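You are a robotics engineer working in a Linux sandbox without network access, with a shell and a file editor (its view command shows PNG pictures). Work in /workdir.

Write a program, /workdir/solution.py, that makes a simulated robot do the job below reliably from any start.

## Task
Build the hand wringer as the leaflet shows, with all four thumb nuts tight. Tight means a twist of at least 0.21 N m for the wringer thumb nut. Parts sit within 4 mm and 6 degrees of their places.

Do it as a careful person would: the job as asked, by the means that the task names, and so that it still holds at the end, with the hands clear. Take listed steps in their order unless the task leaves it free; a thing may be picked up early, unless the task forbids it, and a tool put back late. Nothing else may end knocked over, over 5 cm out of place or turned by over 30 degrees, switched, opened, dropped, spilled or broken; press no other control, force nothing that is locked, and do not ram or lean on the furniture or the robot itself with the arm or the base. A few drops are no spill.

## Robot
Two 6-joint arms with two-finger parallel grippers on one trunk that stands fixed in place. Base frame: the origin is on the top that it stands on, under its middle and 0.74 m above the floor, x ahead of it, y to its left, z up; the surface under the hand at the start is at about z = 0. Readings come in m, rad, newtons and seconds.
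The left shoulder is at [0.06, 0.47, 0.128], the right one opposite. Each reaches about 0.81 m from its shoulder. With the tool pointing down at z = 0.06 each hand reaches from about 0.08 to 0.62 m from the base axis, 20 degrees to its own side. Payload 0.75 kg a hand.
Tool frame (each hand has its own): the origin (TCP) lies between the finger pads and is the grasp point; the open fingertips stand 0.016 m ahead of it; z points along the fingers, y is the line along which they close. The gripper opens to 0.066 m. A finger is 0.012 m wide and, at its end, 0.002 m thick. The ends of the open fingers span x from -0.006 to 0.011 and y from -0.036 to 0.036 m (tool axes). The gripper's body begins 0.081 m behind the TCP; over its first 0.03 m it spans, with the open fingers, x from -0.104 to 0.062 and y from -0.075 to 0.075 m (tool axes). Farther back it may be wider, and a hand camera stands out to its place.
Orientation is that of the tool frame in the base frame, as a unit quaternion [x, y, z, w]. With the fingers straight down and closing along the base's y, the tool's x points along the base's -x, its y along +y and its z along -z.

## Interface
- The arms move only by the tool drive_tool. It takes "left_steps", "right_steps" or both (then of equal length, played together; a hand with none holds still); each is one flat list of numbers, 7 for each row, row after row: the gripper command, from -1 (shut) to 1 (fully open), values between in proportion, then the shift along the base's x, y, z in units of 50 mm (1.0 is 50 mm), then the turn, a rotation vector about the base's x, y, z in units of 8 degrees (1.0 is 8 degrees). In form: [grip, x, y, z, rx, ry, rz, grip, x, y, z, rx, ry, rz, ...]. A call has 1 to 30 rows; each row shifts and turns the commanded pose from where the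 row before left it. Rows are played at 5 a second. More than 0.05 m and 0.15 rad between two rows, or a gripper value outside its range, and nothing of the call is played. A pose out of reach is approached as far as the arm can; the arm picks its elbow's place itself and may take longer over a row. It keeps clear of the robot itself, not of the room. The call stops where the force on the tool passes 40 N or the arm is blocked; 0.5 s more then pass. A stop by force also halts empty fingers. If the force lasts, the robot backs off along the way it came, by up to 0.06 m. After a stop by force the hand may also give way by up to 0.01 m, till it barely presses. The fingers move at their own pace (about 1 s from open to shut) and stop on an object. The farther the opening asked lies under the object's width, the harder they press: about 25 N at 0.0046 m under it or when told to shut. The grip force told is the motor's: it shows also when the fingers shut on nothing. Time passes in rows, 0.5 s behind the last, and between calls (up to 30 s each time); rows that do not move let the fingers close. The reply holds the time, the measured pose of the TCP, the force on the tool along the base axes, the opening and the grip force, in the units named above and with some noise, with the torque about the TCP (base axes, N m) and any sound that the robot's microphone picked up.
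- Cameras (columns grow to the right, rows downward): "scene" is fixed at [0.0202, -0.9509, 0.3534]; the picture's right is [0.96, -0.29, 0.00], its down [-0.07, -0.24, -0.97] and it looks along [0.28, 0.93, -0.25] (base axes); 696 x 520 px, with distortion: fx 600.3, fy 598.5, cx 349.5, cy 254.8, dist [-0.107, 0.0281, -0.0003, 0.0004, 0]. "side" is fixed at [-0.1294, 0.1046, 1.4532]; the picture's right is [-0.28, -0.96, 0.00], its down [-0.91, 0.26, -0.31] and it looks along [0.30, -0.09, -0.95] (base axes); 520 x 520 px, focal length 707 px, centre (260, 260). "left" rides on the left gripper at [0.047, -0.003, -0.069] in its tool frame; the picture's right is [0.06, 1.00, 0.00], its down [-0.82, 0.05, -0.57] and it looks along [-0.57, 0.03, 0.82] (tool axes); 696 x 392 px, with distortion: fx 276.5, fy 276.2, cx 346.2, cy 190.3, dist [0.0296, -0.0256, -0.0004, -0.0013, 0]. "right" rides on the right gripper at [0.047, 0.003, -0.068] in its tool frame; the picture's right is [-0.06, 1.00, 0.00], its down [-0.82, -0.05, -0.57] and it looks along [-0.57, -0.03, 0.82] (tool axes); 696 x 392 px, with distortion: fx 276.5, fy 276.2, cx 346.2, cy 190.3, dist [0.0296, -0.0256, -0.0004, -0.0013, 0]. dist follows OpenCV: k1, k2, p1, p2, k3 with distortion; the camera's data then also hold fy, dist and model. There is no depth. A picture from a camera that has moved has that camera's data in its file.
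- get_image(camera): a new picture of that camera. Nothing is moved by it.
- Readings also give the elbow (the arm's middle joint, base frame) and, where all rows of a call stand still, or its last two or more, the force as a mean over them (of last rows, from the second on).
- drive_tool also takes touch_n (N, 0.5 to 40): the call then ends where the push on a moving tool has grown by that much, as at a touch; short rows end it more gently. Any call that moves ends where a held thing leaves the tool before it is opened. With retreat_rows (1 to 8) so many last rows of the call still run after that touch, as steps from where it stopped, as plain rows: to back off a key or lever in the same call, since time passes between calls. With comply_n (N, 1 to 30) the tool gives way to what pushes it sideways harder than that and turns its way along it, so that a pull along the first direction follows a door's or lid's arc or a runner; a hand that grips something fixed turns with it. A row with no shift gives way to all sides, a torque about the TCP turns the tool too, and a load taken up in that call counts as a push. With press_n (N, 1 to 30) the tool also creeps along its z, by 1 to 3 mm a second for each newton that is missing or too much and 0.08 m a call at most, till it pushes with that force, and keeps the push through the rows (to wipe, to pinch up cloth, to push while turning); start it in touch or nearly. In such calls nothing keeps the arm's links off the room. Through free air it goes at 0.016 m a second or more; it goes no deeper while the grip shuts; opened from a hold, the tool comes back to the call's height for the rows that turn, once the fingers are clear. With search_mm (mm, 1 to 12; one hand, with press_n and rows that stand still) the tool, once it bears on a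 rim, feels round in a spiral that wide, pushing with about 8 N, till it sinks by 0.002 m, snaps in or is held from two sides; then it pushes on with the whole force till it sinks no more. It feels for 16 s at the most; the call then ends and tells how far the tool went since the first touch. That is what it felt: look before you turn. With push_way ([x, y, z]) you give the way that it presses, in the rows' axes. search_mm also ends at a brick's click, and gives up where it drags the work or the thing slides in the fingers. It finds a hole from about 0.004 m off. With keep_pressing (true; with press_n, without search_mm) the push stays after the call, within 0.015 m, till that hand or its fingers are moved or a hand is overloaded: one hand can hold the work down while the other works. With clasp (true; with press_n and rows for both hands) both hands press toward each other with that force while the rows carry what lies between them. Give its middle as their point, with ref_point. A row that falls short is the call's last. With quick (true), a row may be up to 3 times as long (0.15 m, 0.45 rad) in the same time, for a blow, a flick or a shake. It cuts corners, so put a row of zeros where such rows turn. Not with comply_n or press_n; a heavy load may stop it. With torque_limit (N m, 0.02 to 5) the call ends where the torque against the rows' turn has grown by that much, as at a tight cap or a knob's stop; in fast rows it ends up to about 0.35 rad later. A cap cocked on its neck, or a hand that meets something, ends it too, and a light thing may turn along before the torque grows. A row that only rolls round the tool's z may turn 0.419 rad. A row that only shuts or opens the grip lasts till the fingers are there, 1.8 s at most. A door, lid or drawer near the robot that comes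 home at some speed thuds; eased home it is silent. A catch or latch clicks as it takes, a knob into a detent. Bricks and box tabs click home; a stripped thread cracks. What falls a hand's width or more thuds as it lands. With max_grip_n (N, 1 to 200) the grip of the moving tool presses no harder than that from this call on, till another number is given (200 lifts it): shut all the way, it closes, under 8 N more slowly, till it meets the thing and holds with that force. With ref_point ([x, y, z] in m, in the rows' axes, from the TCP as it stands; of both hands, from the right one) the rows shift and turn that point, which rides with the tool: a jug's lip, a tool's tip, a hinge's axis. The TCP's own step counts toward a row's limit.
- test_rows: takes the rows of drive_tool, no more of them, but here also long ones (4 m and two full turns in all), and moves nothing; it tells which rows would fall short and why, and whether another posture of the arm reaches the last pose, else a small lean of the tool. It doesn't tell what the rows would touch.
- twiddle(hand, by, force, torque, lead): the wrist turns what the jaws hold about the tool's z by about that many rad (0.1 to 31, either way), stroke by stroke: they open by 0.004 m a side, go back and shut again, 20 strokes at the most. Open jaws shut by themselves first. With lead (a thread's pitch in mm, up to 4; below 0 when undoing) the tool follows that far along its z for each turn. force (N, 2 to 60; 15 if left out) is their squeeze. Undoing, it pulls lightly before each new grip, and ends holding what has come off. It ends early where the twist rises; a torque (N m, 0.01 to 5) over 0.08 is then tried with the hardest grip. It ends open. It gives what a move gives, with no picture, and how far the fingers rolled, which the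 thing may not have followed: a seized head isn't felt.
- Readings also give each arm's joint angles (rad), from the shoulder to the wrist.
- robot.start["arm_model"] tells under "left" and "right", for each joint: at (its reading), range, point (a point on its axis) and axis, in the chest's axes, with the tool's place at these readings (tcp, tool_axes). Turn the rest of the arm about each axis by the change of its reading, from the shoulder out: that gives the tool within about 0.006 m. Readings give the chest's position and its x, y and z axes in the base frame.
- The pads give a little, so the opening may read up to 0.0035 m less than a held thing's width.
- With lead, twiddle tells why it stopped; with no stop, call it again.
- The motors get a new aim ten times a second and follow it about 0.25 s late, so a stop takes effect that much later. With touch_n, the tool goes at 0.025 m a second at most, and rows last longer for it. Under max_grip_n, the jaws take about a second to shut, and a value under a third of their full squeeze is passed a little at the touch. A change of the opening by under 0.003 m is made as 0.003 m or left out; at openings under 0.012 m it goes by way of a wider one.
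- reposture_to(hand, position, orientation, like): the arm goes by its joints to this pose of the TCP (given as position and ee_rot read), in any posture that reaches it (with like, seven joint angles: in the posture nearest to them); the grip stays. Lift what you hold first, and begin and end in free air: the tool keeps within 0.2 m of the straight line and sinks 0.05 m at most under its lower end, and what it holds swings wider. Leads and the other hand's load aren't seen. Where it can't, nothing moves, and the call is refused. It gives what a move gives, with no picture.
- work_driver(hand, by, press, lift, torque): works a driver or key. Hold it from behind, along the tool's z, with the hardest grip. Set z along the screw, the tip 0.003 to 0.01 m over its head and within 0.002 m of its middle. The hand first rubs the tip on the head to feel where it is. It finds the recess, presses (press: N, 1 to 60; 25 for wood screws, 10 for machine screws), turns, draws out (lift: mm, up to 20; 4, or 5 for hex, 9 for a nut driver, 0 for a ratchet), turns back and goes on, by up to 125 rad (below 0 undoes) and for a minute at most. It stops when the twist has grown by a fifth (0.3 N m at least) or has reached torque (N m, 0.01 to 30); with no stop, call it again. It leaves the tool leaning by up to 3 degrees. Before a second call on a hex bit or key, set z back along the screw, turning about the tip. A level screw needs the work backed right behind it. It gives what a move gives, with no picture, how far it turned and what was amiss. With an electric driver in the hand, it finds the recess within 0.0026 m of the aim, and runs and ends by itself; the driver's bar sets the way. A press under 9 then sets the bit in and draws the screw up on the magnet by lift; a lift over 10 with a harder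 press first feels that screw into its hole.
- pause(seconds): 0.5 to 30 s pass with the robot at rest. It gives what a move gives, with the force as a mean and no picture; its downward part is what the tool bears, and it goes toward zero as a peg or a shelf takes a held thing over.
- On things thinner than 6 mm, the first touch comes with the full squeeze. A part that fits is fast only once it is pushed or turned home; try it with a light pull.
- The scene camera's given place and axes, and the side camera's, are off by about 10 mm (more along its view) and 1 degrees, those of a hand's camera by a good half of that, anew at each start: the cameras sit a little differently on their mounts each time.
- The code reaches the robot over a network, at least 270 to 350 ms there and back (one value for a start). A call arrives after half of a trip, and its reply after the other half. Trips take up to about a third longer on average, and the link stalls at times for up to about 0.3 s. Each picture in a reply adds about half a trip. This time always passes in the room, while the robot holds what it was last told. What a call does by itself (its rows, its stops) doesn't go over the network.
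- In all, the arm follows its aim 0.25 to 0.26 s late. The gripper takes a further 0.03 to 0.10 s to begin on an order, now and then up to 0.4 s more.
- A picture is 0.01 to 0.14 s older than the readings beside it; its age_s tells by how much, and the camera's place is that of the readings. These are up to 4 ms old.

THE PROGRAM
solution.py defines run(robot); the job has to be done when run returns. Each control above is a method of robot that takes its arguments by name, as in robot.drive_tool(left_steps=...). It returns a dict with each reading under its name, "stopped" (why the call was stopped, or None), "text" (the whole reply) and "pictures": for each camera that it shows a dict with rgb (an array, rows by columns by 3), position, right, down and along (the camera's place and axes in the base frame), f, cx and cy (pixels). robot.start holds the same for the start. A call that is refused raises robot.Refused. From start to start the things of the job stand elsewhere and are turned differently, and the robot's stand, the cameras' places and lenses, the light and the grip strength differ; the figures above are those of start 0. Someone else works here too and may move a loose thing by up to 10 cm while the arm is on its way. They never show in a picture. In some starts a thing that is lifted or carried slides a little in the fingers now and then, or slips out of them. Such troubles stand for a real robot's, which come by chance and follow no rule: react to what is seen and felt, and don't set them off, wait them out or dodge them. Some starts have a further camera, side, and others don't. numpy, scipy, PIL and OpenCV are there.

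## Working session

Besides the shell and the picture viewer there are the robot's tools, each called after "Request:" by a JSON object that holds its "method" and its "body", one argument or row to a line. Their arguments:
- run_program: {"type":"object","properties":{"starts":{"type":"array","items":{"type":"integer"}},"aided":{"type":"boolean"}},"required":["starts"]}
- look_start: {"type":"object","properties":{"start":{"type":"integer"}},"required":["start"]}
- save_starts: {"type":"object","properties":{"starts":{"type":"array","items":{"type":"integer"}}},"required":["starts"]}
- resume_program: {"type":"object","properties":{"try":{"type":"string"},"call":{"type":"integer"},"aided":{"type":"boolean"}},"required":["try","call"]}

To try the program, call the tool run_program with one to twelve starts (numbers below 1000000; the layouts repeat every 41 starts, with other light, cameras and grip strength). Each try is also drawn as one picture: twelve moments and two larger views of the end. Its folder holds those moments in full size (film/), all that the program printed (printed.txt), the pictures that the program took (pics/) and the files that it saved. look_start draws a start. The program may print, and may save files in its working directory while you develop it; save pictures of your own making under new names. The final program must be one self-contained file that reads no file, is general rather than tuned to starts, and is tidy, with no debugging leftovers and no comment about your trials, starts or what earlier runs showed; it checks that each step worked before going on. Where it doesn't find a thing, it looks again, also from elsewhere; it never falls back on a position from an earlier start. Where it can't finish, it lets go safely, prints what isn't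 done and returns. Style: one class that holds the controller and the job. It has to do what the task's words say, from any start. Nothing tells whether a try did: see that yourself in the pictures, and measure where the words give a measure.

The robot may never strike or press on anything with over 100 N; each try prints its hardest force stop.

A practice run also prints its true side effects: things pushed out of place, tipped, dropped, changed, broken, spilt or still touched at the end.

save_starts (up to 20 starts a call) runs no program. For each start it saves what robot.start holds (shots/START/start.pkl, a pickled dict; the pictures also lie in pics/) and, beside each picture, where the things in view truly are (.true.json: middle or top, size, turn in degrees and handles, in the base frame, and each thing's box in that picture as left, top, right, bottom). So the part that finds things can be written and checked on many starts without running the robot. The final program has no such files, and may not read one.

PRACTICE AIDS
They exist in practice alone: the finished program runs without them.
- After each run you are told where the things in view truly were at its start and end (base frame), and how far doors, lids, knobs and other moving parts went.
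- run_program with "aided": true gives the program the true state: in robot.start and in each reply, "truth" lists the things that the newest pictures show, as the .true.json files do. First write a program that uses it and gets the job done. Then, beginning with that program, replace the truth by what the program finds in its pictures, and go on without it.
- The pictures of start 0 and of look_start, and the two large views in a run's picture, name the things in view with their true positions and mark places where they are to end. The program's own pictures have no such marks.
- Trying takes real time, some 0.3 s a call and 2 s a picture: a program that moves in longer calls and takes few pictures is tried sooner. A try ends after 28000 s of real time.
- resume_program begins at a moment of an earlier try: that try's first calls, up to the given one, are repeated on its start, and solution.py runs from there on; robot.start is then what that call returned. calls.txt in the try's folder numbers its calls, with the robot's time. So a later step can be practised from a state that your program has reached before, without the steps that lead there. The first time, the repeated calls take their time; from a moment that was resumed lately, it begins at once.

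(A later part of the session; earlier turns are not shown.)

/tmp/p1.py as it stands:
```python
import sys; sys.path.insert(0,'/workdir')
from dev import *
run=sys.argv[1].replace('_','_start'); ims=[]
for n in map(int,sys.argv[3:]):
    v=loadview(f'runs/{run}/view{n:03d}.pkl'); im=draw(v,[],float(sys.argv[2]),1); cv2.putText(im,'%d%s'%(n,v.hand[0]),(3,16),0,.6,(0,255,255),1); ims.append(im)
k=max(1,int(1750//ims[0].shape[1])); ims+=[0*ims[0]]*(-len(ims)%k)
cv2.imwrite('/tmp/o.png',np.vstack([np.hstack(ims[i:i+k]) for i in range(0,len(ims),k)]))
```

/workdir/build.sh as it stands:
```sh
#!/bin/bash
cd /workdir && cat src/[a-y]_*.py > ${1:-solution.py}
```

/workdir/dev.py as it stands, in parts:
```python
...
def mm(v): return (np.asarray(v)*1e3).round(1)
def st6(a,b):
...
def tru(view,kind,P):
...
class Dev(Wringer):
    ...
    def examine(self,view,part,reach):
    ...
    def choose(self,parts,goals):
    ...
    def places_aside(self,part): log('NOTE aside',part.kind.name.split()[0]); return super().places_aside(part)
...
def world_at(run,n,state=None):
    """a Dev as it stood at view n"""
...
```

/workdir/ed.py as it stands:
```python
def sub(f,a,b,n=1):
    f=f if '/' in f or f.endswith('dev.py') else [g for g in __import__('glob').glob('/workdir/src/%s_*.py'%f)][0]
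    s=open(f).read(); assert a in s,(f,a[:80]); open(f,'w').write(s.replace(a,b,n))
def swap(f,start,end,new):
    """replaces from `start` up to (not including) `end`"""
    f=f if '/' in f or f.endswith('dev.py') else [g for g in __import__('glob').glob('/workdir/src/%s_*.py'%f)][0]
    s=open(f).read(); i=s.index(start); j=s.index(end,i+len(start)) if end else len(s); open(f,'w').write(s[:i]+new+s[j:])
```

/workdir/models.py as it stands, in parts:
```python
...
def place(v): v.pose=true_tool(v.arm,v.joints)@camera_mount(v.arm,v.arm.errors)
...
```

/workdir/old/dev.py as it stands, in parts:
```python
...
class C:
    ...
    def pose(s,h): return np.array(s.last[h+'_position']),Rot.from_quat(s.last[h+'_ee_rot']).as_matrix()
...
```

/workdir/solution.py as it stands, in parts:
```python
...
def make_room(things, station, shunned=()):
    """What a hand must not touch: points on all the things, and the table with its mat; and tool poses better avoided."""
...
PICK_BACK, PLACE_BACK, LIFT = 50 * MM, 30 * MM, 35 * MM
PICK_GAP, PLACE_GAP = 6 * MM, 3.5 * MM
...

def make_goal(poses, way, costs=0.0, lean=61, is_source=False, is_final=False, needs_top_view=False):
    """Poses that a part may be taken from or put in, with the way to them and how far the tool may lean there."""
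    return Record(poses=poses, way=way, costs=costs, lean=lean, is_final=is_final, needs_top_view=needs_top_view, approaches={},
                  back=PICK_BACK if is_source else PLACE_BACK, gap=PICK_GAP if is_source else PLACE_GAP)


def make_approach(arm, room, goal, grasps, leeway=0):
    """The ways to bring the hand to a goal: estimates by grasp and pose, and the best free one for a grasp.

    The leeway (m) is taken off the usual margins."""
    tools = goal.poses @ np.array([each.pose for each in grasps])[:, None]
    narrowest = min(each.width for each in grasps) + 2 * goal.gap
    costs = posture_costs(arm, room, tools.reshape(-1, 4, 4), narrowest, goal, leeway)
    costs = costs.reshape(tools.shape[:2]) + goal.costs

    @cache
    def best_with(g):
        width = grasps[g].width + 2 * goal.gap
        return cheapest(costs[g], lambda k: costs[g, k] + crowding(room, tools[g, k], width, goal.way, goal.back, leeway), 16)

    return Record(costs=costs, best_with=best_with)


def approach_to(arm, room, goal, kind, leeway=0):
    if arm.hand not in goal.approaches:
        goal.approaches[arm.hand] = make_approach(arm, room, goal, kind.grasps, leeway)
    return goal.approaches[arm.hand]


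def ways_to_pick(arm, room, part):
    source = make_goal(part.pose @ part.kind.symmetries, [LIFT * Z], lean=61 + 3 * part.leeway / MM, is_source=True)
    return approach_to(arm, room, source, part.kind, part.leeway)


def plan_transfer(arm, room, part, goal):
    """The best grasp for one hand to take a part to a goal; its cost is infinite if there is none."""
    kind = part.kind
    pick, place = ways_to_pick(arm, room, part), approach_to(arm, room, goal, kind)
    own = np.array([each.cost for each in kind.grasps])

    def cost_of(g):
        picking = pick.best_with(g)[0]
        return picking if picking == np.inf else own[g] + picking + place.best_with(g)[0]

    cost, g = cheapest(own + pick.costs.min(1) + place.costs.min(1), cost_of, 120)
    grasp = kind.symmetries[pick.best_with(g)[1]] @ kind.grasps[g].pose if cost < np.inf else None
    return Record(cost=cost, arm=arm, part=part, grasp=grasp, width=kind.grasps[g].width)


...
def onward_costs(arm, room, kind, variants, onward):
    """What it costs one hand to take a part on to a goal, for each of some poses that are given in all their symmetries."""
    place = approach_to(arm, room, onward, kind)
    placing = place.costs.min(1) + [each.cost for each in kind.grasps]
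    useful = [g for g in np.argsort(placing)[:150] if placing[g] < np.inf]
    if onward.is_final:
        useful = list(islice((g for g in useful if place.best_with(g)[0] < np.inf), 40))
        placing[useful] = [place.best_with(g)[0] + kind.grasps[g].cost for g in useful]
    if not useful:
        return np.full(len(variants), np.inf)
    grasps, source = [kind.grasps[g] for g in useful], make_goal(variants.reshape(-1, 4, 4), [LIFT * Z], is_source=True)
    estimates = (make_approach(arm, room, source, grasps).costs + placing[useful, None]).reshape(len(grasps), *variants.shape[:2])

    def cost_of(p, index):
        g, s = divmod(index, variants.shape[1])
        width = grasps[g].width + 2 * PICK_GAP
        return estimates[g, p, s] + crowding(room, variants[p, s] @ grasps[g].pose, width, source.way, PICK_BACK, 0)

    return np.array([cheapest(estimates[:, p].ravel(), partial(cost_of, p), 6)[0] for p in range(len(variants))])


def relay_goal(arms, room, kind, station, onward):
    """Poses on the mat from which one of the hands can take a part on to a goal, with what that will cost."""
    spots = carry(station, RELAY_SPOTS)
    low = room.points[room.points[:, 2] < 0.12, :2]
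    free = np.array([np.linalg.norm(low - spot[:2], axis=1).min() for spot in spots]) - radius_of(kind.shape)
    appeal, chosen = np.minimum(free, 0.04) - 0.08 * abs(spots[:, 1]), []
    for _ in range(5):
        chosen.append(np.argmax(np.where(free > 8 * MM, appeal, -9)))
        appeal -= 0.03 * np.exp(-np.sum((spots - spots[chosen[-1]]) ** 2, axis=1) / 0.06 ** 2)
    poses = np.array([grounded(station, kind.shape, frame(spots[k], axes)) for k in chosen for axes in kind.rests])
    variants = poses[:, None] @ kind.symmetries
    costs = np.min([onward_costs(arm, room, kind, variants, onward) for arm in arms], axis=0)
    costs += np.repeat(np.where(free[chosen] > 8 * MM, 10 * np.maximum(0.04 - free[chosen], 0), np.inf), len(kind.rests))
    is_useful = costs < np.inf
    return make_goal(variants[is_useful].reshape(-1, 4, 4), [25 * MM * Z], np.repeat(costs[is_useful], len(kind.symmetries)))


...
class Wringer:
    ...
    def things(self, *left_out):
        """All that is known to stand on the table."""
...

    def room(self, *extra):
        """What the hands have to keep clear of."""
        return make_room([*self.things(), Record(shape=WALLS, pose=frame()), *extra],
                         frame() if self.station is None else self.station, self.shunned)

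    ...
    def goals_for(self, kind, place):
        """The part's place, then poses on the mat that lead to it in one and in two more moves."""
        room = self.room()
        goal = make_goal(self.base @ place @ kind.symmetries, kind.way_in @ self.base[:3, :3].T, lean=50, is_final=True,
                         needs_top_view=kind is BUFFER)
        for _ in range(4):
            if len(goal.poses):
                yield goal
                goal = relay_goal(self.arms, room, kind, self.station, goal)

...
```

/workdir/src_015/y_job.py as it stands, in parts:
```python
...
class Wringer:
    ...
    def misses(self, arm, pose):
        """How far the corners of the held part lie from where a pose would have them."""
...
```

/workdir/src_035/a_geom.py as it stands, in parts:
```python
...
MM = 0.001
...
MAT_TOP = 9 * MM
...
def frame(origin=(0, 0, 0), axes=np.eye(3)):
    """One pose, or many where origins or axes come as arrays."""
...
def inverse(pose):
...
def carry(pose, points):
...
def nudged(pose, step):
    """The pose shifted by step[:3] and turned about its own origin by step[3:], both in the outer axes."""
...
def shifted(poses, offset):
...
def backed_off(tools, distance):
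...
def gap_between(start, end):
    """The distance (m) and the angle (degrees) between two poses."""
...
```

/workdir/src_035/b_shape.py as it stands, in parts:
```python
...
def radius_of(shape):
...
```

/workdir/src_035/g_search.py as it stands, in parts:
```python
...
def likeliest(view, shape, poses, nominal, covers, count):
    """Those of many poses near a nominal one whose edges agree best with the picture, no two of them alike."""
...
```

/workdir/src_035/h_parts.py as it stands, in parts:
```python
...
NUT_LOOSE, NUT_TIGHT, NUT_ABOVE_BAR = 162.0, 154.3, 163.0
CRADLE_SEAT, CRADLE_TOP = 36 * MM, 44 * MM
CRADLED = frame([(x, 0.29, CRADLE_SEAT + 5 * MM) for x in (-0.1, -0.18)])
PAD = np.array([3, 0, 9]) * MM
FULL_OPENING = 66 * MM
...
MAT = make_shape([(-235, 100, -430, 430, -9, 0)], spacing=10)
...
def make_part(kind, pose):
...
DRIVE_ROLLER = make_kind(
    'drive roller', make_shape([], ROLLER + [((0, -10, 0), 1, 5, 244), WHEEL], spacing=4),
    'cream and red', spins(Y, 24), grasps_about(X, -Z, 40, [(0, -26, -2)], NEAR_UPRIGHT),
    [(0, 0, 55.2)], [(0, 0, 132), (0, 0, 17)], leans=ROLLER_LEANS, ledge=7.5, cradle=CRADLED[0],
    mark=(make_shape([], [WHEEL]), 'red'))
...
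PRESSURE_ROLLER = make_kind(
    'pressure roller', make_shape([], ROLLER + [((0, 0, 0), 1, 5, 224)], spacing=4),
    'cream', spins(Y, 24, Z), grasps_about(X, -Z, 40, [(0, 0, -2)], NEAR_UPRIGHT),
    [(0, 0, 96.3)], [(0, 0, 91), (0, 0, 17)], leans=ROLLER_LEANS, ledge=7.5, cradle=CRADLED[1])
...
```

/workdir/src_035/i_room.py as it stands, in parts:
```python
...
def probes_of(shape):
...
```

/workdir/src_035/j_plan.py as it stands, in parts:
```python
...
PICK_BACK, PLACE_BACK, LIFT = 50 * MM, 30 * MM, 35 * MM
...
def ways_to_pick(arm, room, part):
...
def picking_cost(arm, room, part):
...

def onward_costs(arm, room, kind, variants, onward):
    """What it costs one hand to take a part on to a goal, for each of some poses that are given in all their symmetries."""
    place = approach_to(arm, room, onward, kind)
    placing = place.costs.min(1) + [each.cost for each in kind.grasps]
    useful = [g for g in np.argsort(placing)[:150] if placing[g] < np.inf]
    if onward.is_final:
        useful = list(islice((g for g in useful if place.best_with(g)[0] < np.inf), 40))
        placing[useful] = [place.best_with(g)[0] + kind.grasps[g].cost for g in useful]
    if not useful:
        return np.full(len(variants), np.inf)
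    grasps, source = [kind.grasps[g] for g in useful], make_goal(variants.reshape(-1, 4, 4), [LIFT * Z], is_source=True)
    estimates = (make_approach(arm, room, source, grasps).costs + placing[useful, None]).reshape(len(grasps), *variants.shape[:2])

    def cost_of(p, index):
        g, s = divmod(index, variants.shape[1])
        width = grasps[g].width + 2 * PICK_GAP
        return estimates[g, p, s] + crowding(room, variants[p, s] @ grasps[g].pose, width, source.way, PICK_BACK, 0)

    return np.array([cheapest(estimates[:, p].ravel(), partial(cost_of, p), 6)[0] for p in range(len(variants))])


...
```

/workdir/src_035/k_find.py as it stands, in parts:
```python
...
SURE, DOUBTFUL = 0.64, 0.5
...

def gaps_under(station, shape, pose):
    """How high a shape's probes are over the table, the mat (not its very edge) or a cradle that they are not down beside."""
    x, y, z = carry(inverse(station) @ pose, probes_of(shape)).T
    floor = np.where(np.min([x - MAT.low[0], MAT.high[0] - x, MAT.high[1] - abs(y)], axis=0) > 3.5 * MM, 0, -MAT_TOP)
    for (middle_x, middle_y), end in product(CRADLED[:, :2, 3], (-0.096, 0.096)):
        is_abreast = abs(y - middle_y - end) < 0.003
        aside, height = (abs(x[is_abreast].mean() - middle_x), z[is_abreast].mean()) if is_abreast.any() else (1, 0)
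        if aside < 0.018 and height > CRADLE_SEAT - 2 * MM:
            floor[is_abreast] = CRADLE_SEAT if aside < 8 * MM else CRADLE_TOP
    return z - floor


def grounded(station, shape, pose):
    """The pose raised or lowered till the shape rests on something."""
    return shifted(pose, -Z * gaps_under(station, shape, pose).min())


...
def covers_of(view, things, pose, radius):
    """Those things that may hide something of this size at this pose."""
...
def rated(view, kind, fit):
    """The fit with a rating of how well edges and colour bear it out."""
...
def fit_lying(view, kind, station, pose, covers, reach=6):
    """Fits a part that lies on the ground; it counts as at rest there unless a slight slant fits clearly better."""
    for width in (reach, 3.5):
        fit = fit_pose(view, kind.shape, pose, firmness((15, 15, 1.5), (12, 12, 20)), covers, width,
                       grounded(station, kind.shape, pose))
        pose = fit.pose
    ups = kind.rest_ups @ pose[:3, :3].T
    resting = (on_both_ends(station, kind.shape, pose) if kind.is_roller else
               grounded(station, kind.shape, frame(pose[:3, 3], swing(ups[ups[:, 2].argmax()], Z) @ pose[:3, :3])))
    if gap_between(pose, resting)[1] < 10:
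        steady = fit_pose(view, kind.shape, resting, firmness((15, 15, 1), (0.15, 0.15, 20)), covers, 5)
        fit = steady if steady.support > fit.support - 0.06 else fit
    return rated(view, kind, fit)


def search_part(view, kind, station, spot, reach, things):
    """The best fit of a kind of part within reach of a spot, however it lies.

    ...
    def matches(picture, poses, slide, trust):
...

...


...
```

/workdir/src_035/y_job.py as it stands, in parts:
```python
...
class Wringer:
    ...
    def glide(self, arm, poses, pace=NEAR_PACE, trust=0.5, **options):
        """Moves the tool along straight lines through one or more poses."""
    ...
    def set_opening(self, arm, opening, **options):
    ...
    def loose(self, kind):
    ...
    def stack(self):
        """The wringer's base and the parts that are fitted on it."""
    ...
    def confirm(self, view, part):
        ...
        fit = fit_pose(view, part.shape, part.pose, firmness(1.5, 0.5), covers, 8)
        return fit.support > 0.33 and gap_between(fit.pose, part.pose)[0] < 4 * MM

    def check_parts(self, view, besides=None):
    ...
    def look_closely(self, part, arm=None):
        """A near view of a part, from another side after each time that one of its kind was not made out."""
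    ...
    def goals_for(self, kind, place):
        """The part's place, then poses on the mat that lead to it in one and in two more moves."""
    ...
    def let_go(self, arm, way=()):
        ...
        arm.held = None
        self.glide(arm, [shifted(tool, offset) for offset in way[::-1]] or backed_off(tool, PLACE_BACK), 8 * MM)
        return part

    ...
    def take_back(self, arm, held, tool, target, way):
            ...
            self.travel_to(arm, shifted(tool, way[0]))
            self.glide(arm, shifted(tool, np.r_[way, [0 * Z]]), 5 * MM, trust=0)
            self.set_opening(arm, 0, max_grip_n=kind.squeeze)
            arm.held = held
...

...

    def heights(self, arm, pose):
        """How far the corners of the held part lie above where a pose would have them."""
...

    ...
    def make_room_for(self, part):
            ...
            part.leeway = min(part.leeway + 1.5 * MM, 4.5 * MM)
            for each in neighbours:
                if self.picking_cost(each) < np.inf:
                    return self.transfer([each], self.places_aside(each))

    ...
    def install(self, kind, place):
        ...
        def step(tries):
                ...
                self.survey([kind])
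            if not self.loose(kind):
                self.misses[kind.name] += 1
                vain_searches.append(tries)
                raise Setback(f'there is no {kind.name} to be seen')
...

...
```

```bash
cd /workdir && cat > /tmp/e.py <<'E'
from ed import *
sub('j','''def onward_costs(''','''def way_out(tool, kind, way):
    """Poses that draw open fingers off a part along a way; a finger may reach under a roller, so there they go back first."""
    poses = [shifted(tool, offset) for offset in way[::-1]]
    return poses if poses and not kind.is_roller else [backed_off(tool, PLACE_BACK), *poses[1:]]


def onward_costs(''')
sub('y','''        self.glide(arm, [shifted(tool, offset) for offset in way[::-1]] or backed_off(tool, PLACE_BACK), 8 * MM)
''','''        self.glide(arm, way_out(tool, part.kind, way), 8 * MM)
''')
sub('y','''            self.glide(arm, shifted(tool, np.r_[way, [0 * Z]]), 5 * MM, trust=0)
            self.set_opening(arm, 0, max_grip_n=kind.squeeze)''','''            self.glide(arm, [*way_out(tool, kind, way)[::-1], tool], 5 * MM, trust=0)
            self.set_opening(arm, 0, max_grip_n=kind.squeeze)''')
sub('y','''        return fit.support > 0.33 and gap_between(fit.pose, part.pose)[0] < 4 * MM
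''','''        is_there = fit.support > 0.33 and gap_between(fit.pose, part.pose)[0] < 4 * MM
        self.misses[part.kind.name] += not is_there
        return is_there
''')
sub('y','''            for each in neighbours:
                if self.picking_cost(each) < np.inf:''','''            for each in neighbours:
                each.leeway = max(each.leeway, part.leeway - 1.5 * MM)
                if self.picking_cost(each) < np.inf:''')
E
PYTHONPATH=/workdir python /tmp/e.py && cat vis.py | head -20 && cat rb.py | head -60
```

```text
import glob
for f in sorted(glob.glob('/workdir/src/[a-y]_*.py')): exec(compile(open(f).read(),f,'exec'))
import pickle,json
from tile import tile
np.set_printoptions(precision=3,suppress=True,linewidth=200)
def draw(view,items,scale=2,gamma=0.8,dim=False):
    im=(255*(view.rgb[...,::-1]/255)**gamma).astype(np.uint8)
    if dim: im[~view.usable]//=2; im[~view.usable,0]+=60
    im=cv2.resize(im,None,fx=scale,fy=scale,interpolation=cv2.INTER_CUBIC)
    for px,col in items:
        for p in px:
            if abs(p).max()<5000: cv2.circle(im,tuple(int(v) for v in ((p+.5)*scale-.5)*16),12,col,-1,cv2.LINE_AA,4)
    return im
def around(v,shape,pose,scale=3,size=160,covers=(),text='',extra=(),dim=False):
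    c=project(v,pose[:3,3]); im=draw(v,[(visible_edges(v,shape,pose,covers).pixels,(0,255,0)),*extra],scale,dim=dim)
    x,y=(np.clip(c-size/2,0,np.array(v.usable.shape[::-1])-size)*scale).astype(int); im=im[y:y+int(size*scale),x:x+int(size*scale)].copy()
    cv2.putText(im,text,(3,14),0,.45,(255,255,0),1); return im
def loadlog(run):
    L=pickle.load(open(glob.glob('/workdir/runs/%s/log.pkl'%run)[0],'rb')); out=[]; last=None
    for e in L:
# roller search benchmark
from dev import *
import sys,glob
from multiprocessing import Pool
def cases():
    out=[]
    for d in sorted(glob.glob('runs/034_*'))+sorted(glob.glob('runs/033_*'))+['runs/027_start90']:
        seen={}
        for f in sorted(glob.glob(d+'/view*.pkl'))[:190]:
            v=pickle.load(open(f,'rb'))
            if v['station'] is None or v['held'] or not v['truth']: continue
            for t in v['truth']:
                if 'roller' in t['name'] and t['centre'][0]<0.39 or 'roller' in t['name'] and t['centre'][1]>0.2:
                    c=np.array(t['centre']); dist=np.linalg.norm(c-v['pose'][:3,3])
                    if not 0.2<dist<0.36: continue
                    key=(t['name'],tuple((c*200).round()))
                    vv=loadview(f); P=frame(c,yawed(t['yaw']+90))
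                    if visible_edges(vv,NAME[t['name']].shape,P).share<0.7: continue
                    seen[key]=seen.get(key,0)+1
                    if seen[key]<=(2 if abs(c[2]-.05)<.002 else 4): out.append((f,t['name']))
    return out
def one(c):
    f,name=c; run=f.split('/')[1]; n=int(f[-7:-4]); w,A,v=world_at(run,n); k=NAME[name]
    t=[t for t in v.truth if t['name']==name][0]; c=np.array(t['centre'])
    rng=np.random.default_rng(n); spot=np.r_[c[:2]+rng.normal(0,.015,2),0.02]
    things=w.things(*[p for p in w.parts if p.kind is k])
    if k is PRESSURE_ROLLER and not any(p.kind is DRIVE_ROLLER for p in w.parts): return
    if k is DRIVE_ROLLER:
        P=frame(c,yawed(t['yaw']+90)); P=P@frame((0,.013,0))
        if visible_edges(v,k.mark[0],P).share<.3: return
    fit=search_part(v,k,w.station,spot,0.7*radius_of(k.shape)+.005,things)
    e=carry(fit.pose,(k.shape.low+k.shape.high)/2)-c
    return run[4:],n,name[:5],mm(c),mm(e),fit.rating,np.degrees(np.arcsin(fit.pose[2,1]))
if __name__=='__main__':
    if not os.path.exists('/tmp/rb.pkl'): pickle.dump(cases(),open('/tmp/rb.pkl','wb'))
    R=[r for r in Pool(2).map(one,pickle.load(open('/tmp/rb.pkl','rb'))) if r]
    pickle.dump(R,open('/tmp/rb_%s.pkl'%sys.argv[1],'wb'))
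    for tag,sel in (('cradle',lambda r:abs(r[3][2]-50)<2),('off',lambda r:abs(r[3][2]-50)>=2)):
        for k in ('drive','press'):
            S=[r for r in R if sel(r) and r[2]==k]; E=np.array([r[4] for r in S]); bad=np.linalg.norm(E,axis=1)>9
            print(tag,k,len(S),'bad',bad.sum(),'rms',np.sqrt((E[~bad]**2).mean(0)).round(1),'rating %.2f'%np.median([r[5] for r in S]))
    for r in R:
        if np.linalg.norm(r[4])>9 and '-v' in sys.argv: print(*r[:5],'%.2f %.1f'%r[5:])
```

```bash
cd /workdir && grep -n "def likeliest" -A14 src/*.py | cut -d- -f3- | cut -c1-140; cat > /tmp/e.py <<'E'
from ed import *
sub('h','''CRADLE_SEAT, CRADLE_TOP = 36 * MM, 44 * MM
CRADLED = frame([(x, 0.29, CRADLE_SEAT + 5 * MM) for x in (-0.1, -0.18)])
''','''# The pairs of notched blocks that can bear a roller: x, y, half their width, the height of the notch and of the top.
SUPPORTS = np.array([(-100, 290, 18, 36, 44), (-180, 290, 18, 36, 44), (0, 0, 35, 50.2, 55.8), (0, 0, 35, 91.3, 96.8)]) * MM
CRADLED = frame(SUPPORTS[:2, [0, 1, 3]] + 5 * MM * Z)
''')
swap('k','def gaps_under(','def grounded(','''def gaps_under(station, shape, pose):
    """How high a shape's probes are over the table, the mat (not its very edge) or a support that they are not down beside."""
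    x, y, z = carry(inverse(station) @ pose, probes_of(shape)).T
    floor = np.where(np.min([x - MAT.low[0], MAT.high[0] - x, MAT.high[1] - abs(y)], axis=0) > 3.5 * MM, 0, -MAT_TOP)
    for (middle_x, middle_y, half_width, notch, top), end in product(SUPPORTS, (-0.096, 0.096)):
        is_abreast = abs(y - middle_y - end) < 0.003
        aside, height = (abs(x[is_abreast].mean() - middle_x), z[is_abreast].mean()) if is_abreast.any() else (1, 0)
        if aside < half_width and height > notch - 2 * MM:
            floor[is_abreast] = notch if aside < 8 * MM else top
    return z - floor


''')
sub('k','''def search_part(''','''def fit_astray(view, kind, station, place, covers):
    """The best fit of a roller that lies on the wringer beside the notches that are its place."""
    steps = [np.r_[x * MM, y * MM, 5.5 * MM, 0, 0, np.radians(yaw)]
             for x, y, yaw in product(range(-20, 21, 4), range(-12, 13, 4), range(-10, 11, 2))]
    starts = likeliest(view, kind.shape, np.array([nudged(place, step) for step in steps]), place, covers, 3)
    return max((fit_lying(view, kind, station, start, covers) for start in starts), key=lambda fit: fit.rating)


def search_part(''')
sub('y','''    def heights(self, arm, pose):''','''    def look_for_stray(self, kind, place):
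        """Looks whether a lost roller lies on the wringer beside its notches."""
        part = make_part(kind, self.base @ place)
        fit = fit_astray(self.look_closely(part), kind, self.station, part.pose, self.stack())
        if fit.rating > DOUBTFUL:
            self.parts.append(make_part(kind, fit.pose))

    def heights(self, arm, pose):''')
sub('y','''            if not self.loose(kind):
                self.misses[kind.name] += 1
''','''            if not self.loose(kind) and kind.is_roller:
                self.look_for_stray(kind, place)
            if not self.loose(kind):
                self.misses[kind.name] += 1
''')
E
PYTHONPATH=/workdir python /tmp/e.py; grep -n "CRADLE_\|^def grounded" src/*.py; cat > /tmp/c4.py <<'E'
import sys; sys.path.insert(0,'/workdir')
from dev import *
for n in (49,50,55,104,153,202):
    w,A,v=world_at('035_223',n); k=DRIVE_ROLLER
    w.parts=[p for p in w.parts if p.kind is not k]
    t=time.process_time(); f=fit_astray(v,k,w.station,w.base@k.places[0],w.stack())
    print(n,'%.2f %.2f'%(f.rating,f.support),st6(w.base@k.places[0],f.pose),tru(v,k,f.pose),'cpu %.1f'%(time.process_time()-t))
    p=make_part(k,f.pose); w.parts.append(p)
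    print('  exam',w.examine(v,p,.02),st6(f.pose,p.pose))
    if n==55:
        pl=w.choose([p],w.goals_for(k,k.places[0])); print('  plan',pl.cost)
E
cd /tmp && python /tmp/c4.py
```

```text
src/g_search.py:49:def likeliest(view, shape, poses, nominal, covers, count):
    """Those of many poses near a nominal one whose edges agree best with the picture, no two of them alike."""
    edges, small = visible_edges(view, shape, nominal, covers), halved(view)
    placed = np.einsum('mij,nj->mni', poses[:, :3, :3], edges.points) + poses[:, None, :3, 3]
    pixels = project(small, placed)
    doubled = (edges.normals @ (1, 1j)) ** 2 * edges.weights
    scores = (sample(edge_field(small), pixels) * np.c_[doubled.real, doubled.imag]).sum((1, 2))
    found = []
    for _ in range(count if len(edges.points) else 0):
        found.append(scores.argmax())
        scores[np.linalg.norm(pixels - pixels[found[-1]], axis=2).mean(1) < 4] = -np.inf
    return poses[found]


src/k_find.py:79:def grounded(station, shape, pose):
49 0.56 0.48 [17.2 -1.3  5.2] [-0.  -9.1  0.7] T[-4.8  5.5  0.6] t169 cpu 0.3
  exam True [-0.   0.1  0. ] [-0.   0.  -0.1]
50 0.56 0.48 [17.2 -1.3  5.5] [-0.  -1.9  0.9] T[-4.9  5.5  0.3] t169 cpu 0.2
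  exam True [ 0.1 -0.1 -0.2] [ 0.  0. -0.]
55 0.58 0.49 [18.4  4.2  6. ] [ 0.1  2.2 -0.4] T[-4.8  5.1  1.8] t41 cpu 0.2
  exam True [ 0.  -0.   0.1] [-0.   0.   0.2]
  plan inf
104 0.59 0.52 [19.4  3.7  6.6] [-0.   0.4 -0. ] T[-5.8  5.6  1.2] t41 cpu 0.2
  exam True [ 0.  -0.2 -0.2] [ 0. -0.  0.]
153 0.56 0.54 [19.2  3.5  7.7] [ 1.8 -2.7  0.2] T[-5.7  5.8  0.5] t41 cpu 0.2
  exam True [-0.   0.1 -0. ] [-0.5  0.  -0.4]
202 0.67 0.59 [19.2  3.8  6.4] [-0.   0.  -0.5] T[-5.5  5.5  1.4] t41 cpu 0.2
  exam True [ 0. -0. -0.] [ 0. -0.  0.]
```

```bash
cd /tmp && cat > /tmp/c4.py <<'E'
import sys; sys.path.insert(0,'/workdir')
from dev import *
w,A,v=world_at('035_223',55); k=DRIVE_ROLLER
w.parts=[p for p in w.parts if p.kind is not k]
f=fit_astray(v,k,w.station,w.base@k.places[0],w.stack())
print(w.station[:3,3])
for dx in (0,-.038):
  for lee in (0,1.5,3,4.5):
    p=make_part(k,shifted(f.pose,dx*X)); p.leeway=lee*MM; w.parts.append(p)
    room=w.room()
    for arm in w.arms:
        pk=ways_to_pick(arm,room,p)
        print(dx,lee,arm.hand,'finite',np.isfinite(pk.costs).sum(),'min',pk.costs.min().round(2),'best',picking_cost(arm,room,p))
    print('  plan',w.choose([p],w.goals_for(k,k.places[0])).cost)
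    w.parts.pop()
E
python /tmp/c4.py
```

```text
[ 0.429 -0.005  0.009]
0 0 left finite 51 min 0.39 best 1.1848060425377975
0 0 right finite 70 min 0.32 best 1.4280362906339426
  plan inf
0 1.5 left finite 57 min 0.39 best 1.1848060425377975
0 1.5 right finite 75 min 0.32 best 1.4280362906339426
  plan inf
0 3 left finite 57 min 0.39 best 1.1848060425377975
0 3 right finite 78 min 0.32 best 1.4280362906339426
  plan inf
0 4.5 left finite 70 min 0.39 best 1.1848060425377975
0 4.5 right finite 94 min 0.32 best 1.4280362906339426
  plan inf
-0.038 0 left finite 59 min 0.34 best 0.6365450343825025
-0.038 0 right finite 78 min 0.26 best 0.3672347129753694
  plan inf
-0.038 1.5 left finite 67 min 0.34 best 0.6365450343825025
-0.038 1.5 right finite 87 min 0.26 best 0.3672347129753694
  plan inf
-0.038 3 left finite 68 min 0.34 best 0.6365450343825025
-0.038 3 right finite 92 min 0.26 best 0.3672347129753694
  plan inf
-0.038 4.5 left finite 80 min 0.34 best 0.6365450343825025
-0.038 4.5 right finite 109 min 0.26 best 0.3672347129753694
  plan inf
```

```bash
cd /workdir && cat > /tmp/e.py <<'E'
from ed import *
swap('j','def make_goal(','def make_approach(','''def make_goal(room, poses, way, costs=0.0, lean=61, is_source=False, is_final=False, needs_top_view=False):
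    """Poses that a part may be taken from or put in, with the way to them and how far the tool may lean there."""
    return Record(room=room, poses=poses, way=way, costs=costs, lean=lean, is_final=is_final, needs_top_view=needs_top_view,
                  approaches={}, back=PICK_BACK if is_source else PLACE_BACK, gap=PICK_GAP if is_source else PLACE_GAP)


''')
sub('j','def approach_to(arm, room, goal, kind, leeway=0):','def approach_to(arm, goal, kind, leeway=0):')
sub('j','goal.approaches[arm.hand] = make_approach(arm, room, goal, kind.grasps, leeway)','goal.approaches[arm.hand] = make_approach(arm, goal.room, goal, kind.grasps, leeway)')
sub('j','source = make_goal(part.pose @ part.kind.symmetries,','source = make_goal(room, part.pose @ part.kind.symmetries,')
sub('j','return approach_to(arm, room, source, part.kind, part.leeway)','return approach_to(arm, source, part.kind, part.leeway)')
sub('j','ways_to_pick(arm, room, part), approach_to(arm, room, goal, kind)','ways_to_pick(arm, room, part), approach_to(arm, goal, kind)')
sub('j','place = approach_to(arm, room, onward, kind)','place = approach_to(arm, onward, kind)')
sub('j','make_goal(variants.reshape(-1, 4, 4), [LIFT * Z], is_source=True)','make_goal(room, variants.reshape(-1, 4, 4), [LIFT * Z], is_source=True)')
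sub('j','''    return make_goal(variants[is_useful].reshape(-1, 4, 4), [25 * MM * Z], np.repeat(costs[is_useful], len(kind.symmetries)))''',
'''    return make_goal(room, variants[is_useful].reshape(-1, 4, 4), [25 * MM * Z],
                     np.repeat(costs[is_useful], len(kind.symmetries)))''')
sub('y','''    def room(self, *extra):
        """What the hands have to keep clear of."""
        return make_room([*self.things(), Record''','''    def room(self, *extra, without=()):
        """What the hands have to keep clear of."""
        return make_room([*self.things(*without), Record''')
sub('y','''        room = self.room()
        goal = make_goal(self.base @ place @ kind.symmetries, kind.way_in @ self.base[:3, :3].T, lean=50, is_final=True,
''','''        room = self.room(without=self.loose(kind) if kind.is_roller else ())
        goal = make_goal(room, self.base @ place @ kind.symmetries, kind.way_in @ self.base[:3, :3].T, lean=50, is_final=True,
''')
E
PYTHONPATH=/workdir python /tmp/e.py; ./build.sh; awk 'length>130' solution.py; grep -n "make_goal(\|approach_to(" src/*.py | cut -c1-150; cd /tmp; python /tmp/c4.py | grep plan
```

```text
src/j_plan.py:58:def make_goal(room, poses, way, costs=0.0, lean=61, is_source=False, is_final=False, needs_top_view=False):
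src/j_plan.py:81:def approach_to(arm, goal, kind, leeway=0):
src/j_plan.py:88:    source = make_goal(room, part.pose @ part.kind.symmetries, [LIFT * Z], lean=61 + 3 * part.leeway / MM, is_source=True)
src/j_plan.py:89:    return approach_to(arm, source, part.kind, part.leeway)
src/j_plan.py:95:    pick, place = ways_to_pick(arm, room, part), approach_to(arm, goal, kind)
src/j_plan.py:138:    place = approach_to(arm, onward, kind)
src/j_plan.py:146:    grasps, source = [kind.grasps[g] for g in useful], make_goal(room, variants.reshape(-1, 4, 4), [LIFT * Z], is_source=True)
src/j_plan.py:171:    return make_goal(room, variants[is_useful].reshape(-1, 4, 4), [25 * MM * Z],
src/y_job.py:350:        goal = make_goal(room, self.base @ place @ kind.symmetries, kind.way_in @ self.base[:3, :3].T, lean=50, is_final=True,
  plan 2.2444792880654356
  plan 2.2444792880654356
  plan 2.2444792880654356
  plan 2.2444792880654356
  plan 1.3582349743170292
  plan 1.3582349743170292
  plan 1.3582349743170292
  plan 1.3582349743170292
```

```bash
cd /tmp && cat > /tmp/c5.py <<'E'
import sys; sys.path.insert(0,'/workdir')
from dev import *
for n in (44,47,48,50,53):
    w,A,v=world_at('035_211',n)
    d,p=w.loose(DRIVE_ROLLER)[0],w.loose(PRESSURE_ROLLER)[0]
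    print(n,mm(d.pose[:3,3]),mm(p.pose[:3,3]),tru(v,DRIVE_ROLLER,d.pose),tru(v,PRESSURE_ROLLER,p.pose))
    for lee in (0,1.5,3,4.5):
        d.leeway=p.leeway=lee*MM
        print('   ',lee,'drive %.2f pressure %.2f'%(w.picking_cost(d),w.picking_cost(p)), 'aside plan %.2f'%w.choose([p],w.places_aside(p)).cost)
E
python /tmp/c5.py
```

```text
44 [282.9 305.5  30.5] [244.1 286.7  51.7] T[ 1.6 -2.6  2.9] t37 T[ 2.9  3.3 -1.7] t11
    0 drive inf pressure 0.82 aside plan 2.04
    1.5 drive inf pressure 0.82 aside plan 2.04
    3 drive inf pressure 0.82 aside plan 2.04
    4.5 drive 3.55 pressure 0.82 aside plan 2.04
47 [282.8 302.7  30.9] [247.4 289.4  40.1] T[1.8 0.3 2.5] t37 T[-0.4  0.6  9.9] t11
    0 drive inf pressure inf aside plan inf
    1.5 drive inf pressure inf aside plan inf
    3 drive inf pressure 2.94 aside plan 4.17
    4.5 drive inf pressure 2.94 aside plan 4.17
48 [282.7 303.   31.1] [247.4 289.4  40.1] T[ 1.9 -0.   2.3] t37 T[-0.4  0.6  9.9] t11
    0 drive inf pressure inf aside plan inf
    1.5 drive inf pressure inf aside plan inf
    3 drive inf pressure 2.94 aside plan 4.17
    4.5 drive inf pressure 2.94 aside plan 4.17
50 [282.6 302.8  31. ] [247.4 289.4  40.1] T[2.  0.2 2.4] t37 T[-0.4  0.6  9.9] t11
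    0 drive inf pressure inf aside plan inf
    1.5 drive inf pressure inf aside plan inf
    3 drive inf pressure 2.94 aside plan 4.17
    4.5 drive inf pressure 2.94 aside plan 4.17
53 [282.8 302.9  31. ] [247.4 289.4  40.1] T[1.8 0.1 2.5] t37 T[-0.4  0.6  9.9] t11
    0 drive inf pressure inf aside plan inf
    1.5 drive inf pressure inf aside plan inf
    3 drive inf pressure 2.94 aside plan 4.17
    4.5 drive inf pressure 2.94 aside plan 4.17
```

```bash
cd /tmp && cat > /tmp/c6.py <<'E'
import sys; sys.path.insert(0,'/workdir')
from dev import *
w,A,v=world_at('035_211',44)
d,p=w.loose(DRIVE_ROLLER)[0],w.loose(PRESSURE_ROLLER)[0]
def show(t,f): print(t,'%.2f %.2f share %.2f'%(f.rating,f.support,f.share),mm(carry(inverse(w.station),f.pose[:3,3])),'slope %.1f'%np.degrees(np.arcsin(f.pose[2,1])),tru(v,p.kind,f.pose))
things=w.things(p); covers=covers_of(v,things,p.pose,radius_of(p.shape))
print(mm(carry(inverse(w.station),p.pose[:3,3])))
show('lying',fit_lying(v,p.kind,w.station,p.pose,covers,8))
show('search',search_part(v,p.kind,w.station,p.pose[:3,3],.02,things))
_f=vis.fit_lying
def fl(*a):
    f=_f(*a); show('   start %s'%mm(carry(inverse(w.station),a[3][:3,3])),f); return f
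vis.fit_lying=fl
search_part(v,p.kind,w.station,p.pose[:3,3],.02,things)
E
python /tmp/c6.py; grep -n "examine v4[0-9]" /workdir/runs/035_start211/log.txt
```

```text
[-183.1  285.9   42.7]
lying 0.45 0.39 share 0.90 [-181.3  285.5   40.8] slope 0.0 T[1.1 3.8 0.3] t11
search 0.74 0.67 share 0.89 [-179.9  288.7   31.2] slope -0.0 T[-0.3  0.6  9.8] t11
   start [-177.4  285.9   19.9] 0.72 0.64 share 0.59 [-178.7  285.5   23. ] slope -1.8 T[-1.5  3.8 18.1] t11
   start [-172.7  296.3   19.9] 0.29 0.24 share 0.57 [-172.3  296.6   19.6] slope -0.0 T[-8.  -7.3 21.5] t11
   start [-181.2  294.9   40.1] 0.61 0.55 share 0.74 [-179.7  295.3   28.7] slope 7.6 T[-0.6 -6.1 12.3] t11
   start [-180.5  292.5   40.1] 0.34 0.29 share 0.77 [-179.6  292.5   37.6] slope 13.7 T[-0.7 -3.2  3.5] t11
   start [-182.4  294.5   40.1] 0.74 0.67 share 0.89 [-179.9  288.7   31.2] slope -0.0 T[-0.3  0.6  9.8] t11
   start [-171.9  292.7   40.1] 0.22 0.17 share 0.84 [-172.6  293.1   40.4] slope 18.3 T[-7.7 -3.8  0.6] t11
   start [-176.3  282.    19.9] 0.29 0.26 share 0.62 [-177.6  280.6   19.8] slope 0.0 T[-2.6  8.6 21.2] t11
   start [-180.4  294.4   40.1] 0.26 0.22 share 0.83 [-180.4  294.4   32. ] slope 10.5 T[ 0.1 -5.1  9.1] t11
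   start [-182.4  291.3   41. ] 0.68 0.62 share 0.89 [-181.2  291.9   39.8] slope 0.0 T[ 0.9 -2.6  1.3] t11
   start [-182.4  291.3   41. ] 0.68 0.62 share 0.89 [-181.2  291.9   39.8] slope -0.0 T[ 0.9 -2.6  1.3] t11
163:  examine v42 drive roller True 0.70 [ 2.   2.7 -1.9] [0.  0.1 1.7]
169:  examine v43 drive roller True 0.70 [0.2 0.1 0.2] [0.  0.  0.1]
174:  examine v44 pressure roller True 0.73 [  3.3   2.7 -11.6] [0.  0.  0.3]
184:  examine v46 drive roller True 0.66 [-0.1 -2.8  0.5] [-0.  -0.  -0.2]
189:  examine v47 drive roller True 0.67 [-0.1  0.3  0.1] [ 0. -0. -0.]
194:  examine v48 drive roller True 0.66 [-0.2  0.   0.2] [-0. -0. -0.]
199:  examine v49 drive roller True 0.67 [ 0.1 -0.3 -0.3] [0.  0.  0.1]
```

```bash
cd /workdir && python rb.py old0 && cat > /tmp/e.py <<'E'
from ed import *
sub('k','''        fit = steady if steady.support > fit.support - 0.06 else fit
    return rated(view, kind, fit)
''','''        fit = steady if steady.support > fit.support - 0.06 else fit
    hovering = kind.is_roller * max(gaps_under(station, kind.shape, fit.pose).min() - 3 * MM, 0)
    rated(view, kind, fit).rating -= 20 * hovering
    return fit
''')
E
PYTHONPATH=/workdir python /tmp/e.py; python rb.py new -v; cd /tmp; python /tmp/c6.py | head -3
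```

```text
cradle drive 45 bad 1 rms [2.8 2.1 0.9] rating 0.74
cradle press 8 bad 0 rms [2.6 2.  0.4] rating 0.77
off drive 52 bad 6 rms [3.2 2.3 1.7] rating 0.68
off press 35 bad 3 rms [2.9 2.5 1.6] rating 0.79
cradle drive 45 bad 1 rms [2.8 2.1 0.9] rating 0.74
cradle press 8 bad 0 rms [2.6 2.  0.4] rating 0.77
off drive 52 bad 5 rms [3.3 2.3 1.7] rating 0.68
off press 35 bad 4 rms [2.7 2.6 1.6] rating 0.79
start210 44 drive [290. 291.  34.] [-36.8  -6.7  -1.5] 0.41 -2.5
start212 13 drive [327. 277.  50.] [-18.2  -6.7 -17.5] 0.25 -2.5
start214 89 press [269. 316.  29.] [-2.4  3.3 17.6] 0.61 14.1
start217 109 press [227. 302.  37.] [ 0.2  4.8 -8.2] 0.58 -0.0
start218 45 drive [333. 296.  34.] [37.  55.4 40.9] 0.00 18.3
start218 47 drive [333. 296.  34.] [ 69.2 -14.9  -1.5] 0.00 -2.5
start219 61 drive [416. 244.  39.] [ 1.  -8.4 -5.4] 0.59 -2.5
start220 105 press [237. 305.  58.] [ -3.    1.6 -11.9] 0.62 5.7
start220 106 press [237. 305.  58.] [ -1.7  -8.9 -16.3] 0.58 -1.2
start90 56 drive [344. 255.  53.] [-96.8  51.2 -13.3] 0.00 -7.6
[-183.1  285.9   42.7]
lying 0.45 0.39 share 0.90 [-181.3  285.5   40.8] slope 0.0 T[1.1 3.8 0.3] t11
search 0.72 0.64 share 0.59 [-178.7  285.5   23. ] slope -1.8 T[-1.5  3.8 18.1] t11
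```

```bash
cd /workdir && cat > /tmp/e.py <<'E'
from ed import *
sub('k','''if aside < half_width and height > notch - 2 * MM:''','''if aside < half_width and height > notch - (25 if aside < 12 * MM else 2) * MM:''')
sub('k','''    hovering = kind.is_roller * max(gaps_under(station, kind.shape, fit.pose).min() - 3 * MM, 0)
    rated(view, kind, fit).rating -= 20 * hovering
''','''    off_ground = max(abs(gaps_under(station, kind.shape, fit.pose).min()) - 3 * MM, 0) if kind.is_roller else 0
    rated(view, kind, fit).rating -= 20 * off_ground
''')
E
PYTHONPATH=/workdir python /tmp/e.py; python rb.py new -v; cd /tmp; python /tmp/c6.py | head -3
```

```text
cradle drive 45 bad 1 rms [2.8 2.1 0.9] rating 0.74
cradle press 8 bad 0 rms [2.6 2.  0.4] rating 0.77
off drive 52 bad 5 rms [3.3 2.3 1.7] rating 0.68
off press 35 bad 6 rms [3.4 2.4 2.1] rating 0.75
start210 44 drive [290. 291.  34.] [-43.   -3.1  18. ] 0.45 1.2
start212 13 drive [327. 277.  50.] [-22.4  -8.2 -17.5] 0.25 -2.5
start212 101 press [279. 273.  29.] [ 1.3  1.  10.4] 0.57 9.2
start212 102 press [279. 273.  29.] [ 1.8  0.7 20.8] 0.54 19.2
start212 106 press [279. 273.  29.] [-1.9 -1.3 19.5] 0.50 18.8
start213 119 press [231. 301.  37.] [-1.2 -1.1 14. ] 0.49 20.1
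start214 89 press [269. 316.  29.] [-2.4  3.3 17.6] 0.61 14.1
start217 109 press [227. 302.  37.] [-2.1 -0.  10.2] 0.49 14.1
start218 45 drive [333. 296.  34.] [37.  55.4 40.9] 0.00 18.3
start218 47 drive [333. 296.  34.] [ 69.2 -14.9  -1.5] 0.00 -2.5
start219 61 drive [416. 244.  39.] [ 1.  -8.4 -5.4] 0.59 -2.5
start90 56 drive [344. 255.  53.] [-94.5  47.5  -3.1] 0.00 -0.0
[-183.1  285.9   42.7]
lying 0.45 0.39 share 0.90 [-181.3  285.5   40.8] slope 0.0 T[1.1 3.8 0.3] t11
search 0.69 0.63 share 0.89 [-181.2  291.8   39.7] slope 0.0 T[ 0.9 -2.6  1.4] t11
```

```bash
cd /workdir && python /tmp/p1.py 034_212 1.25 101 106 && cp /tmp/o.png /tmp/o1.png && python /tmp/p1.py 034_213 1.25 119 && cp /tmp/o.png /tmp/o2.png && python /tmp/p1.py 034_217 1.25 109 && python -c "
import cv2,numpy as np
a,b,c=[cv2.imread(f) for f in ('/tmp/o1.png','/tmp/o2.png','/tmp/o.png')]
w=a.shape[1]//2
cv2.imwrite('/tmp/o.png',np.vstack([a,np.hstack([b[:,:w],c[:,:w]])]))"
```

```text
(no output)
```

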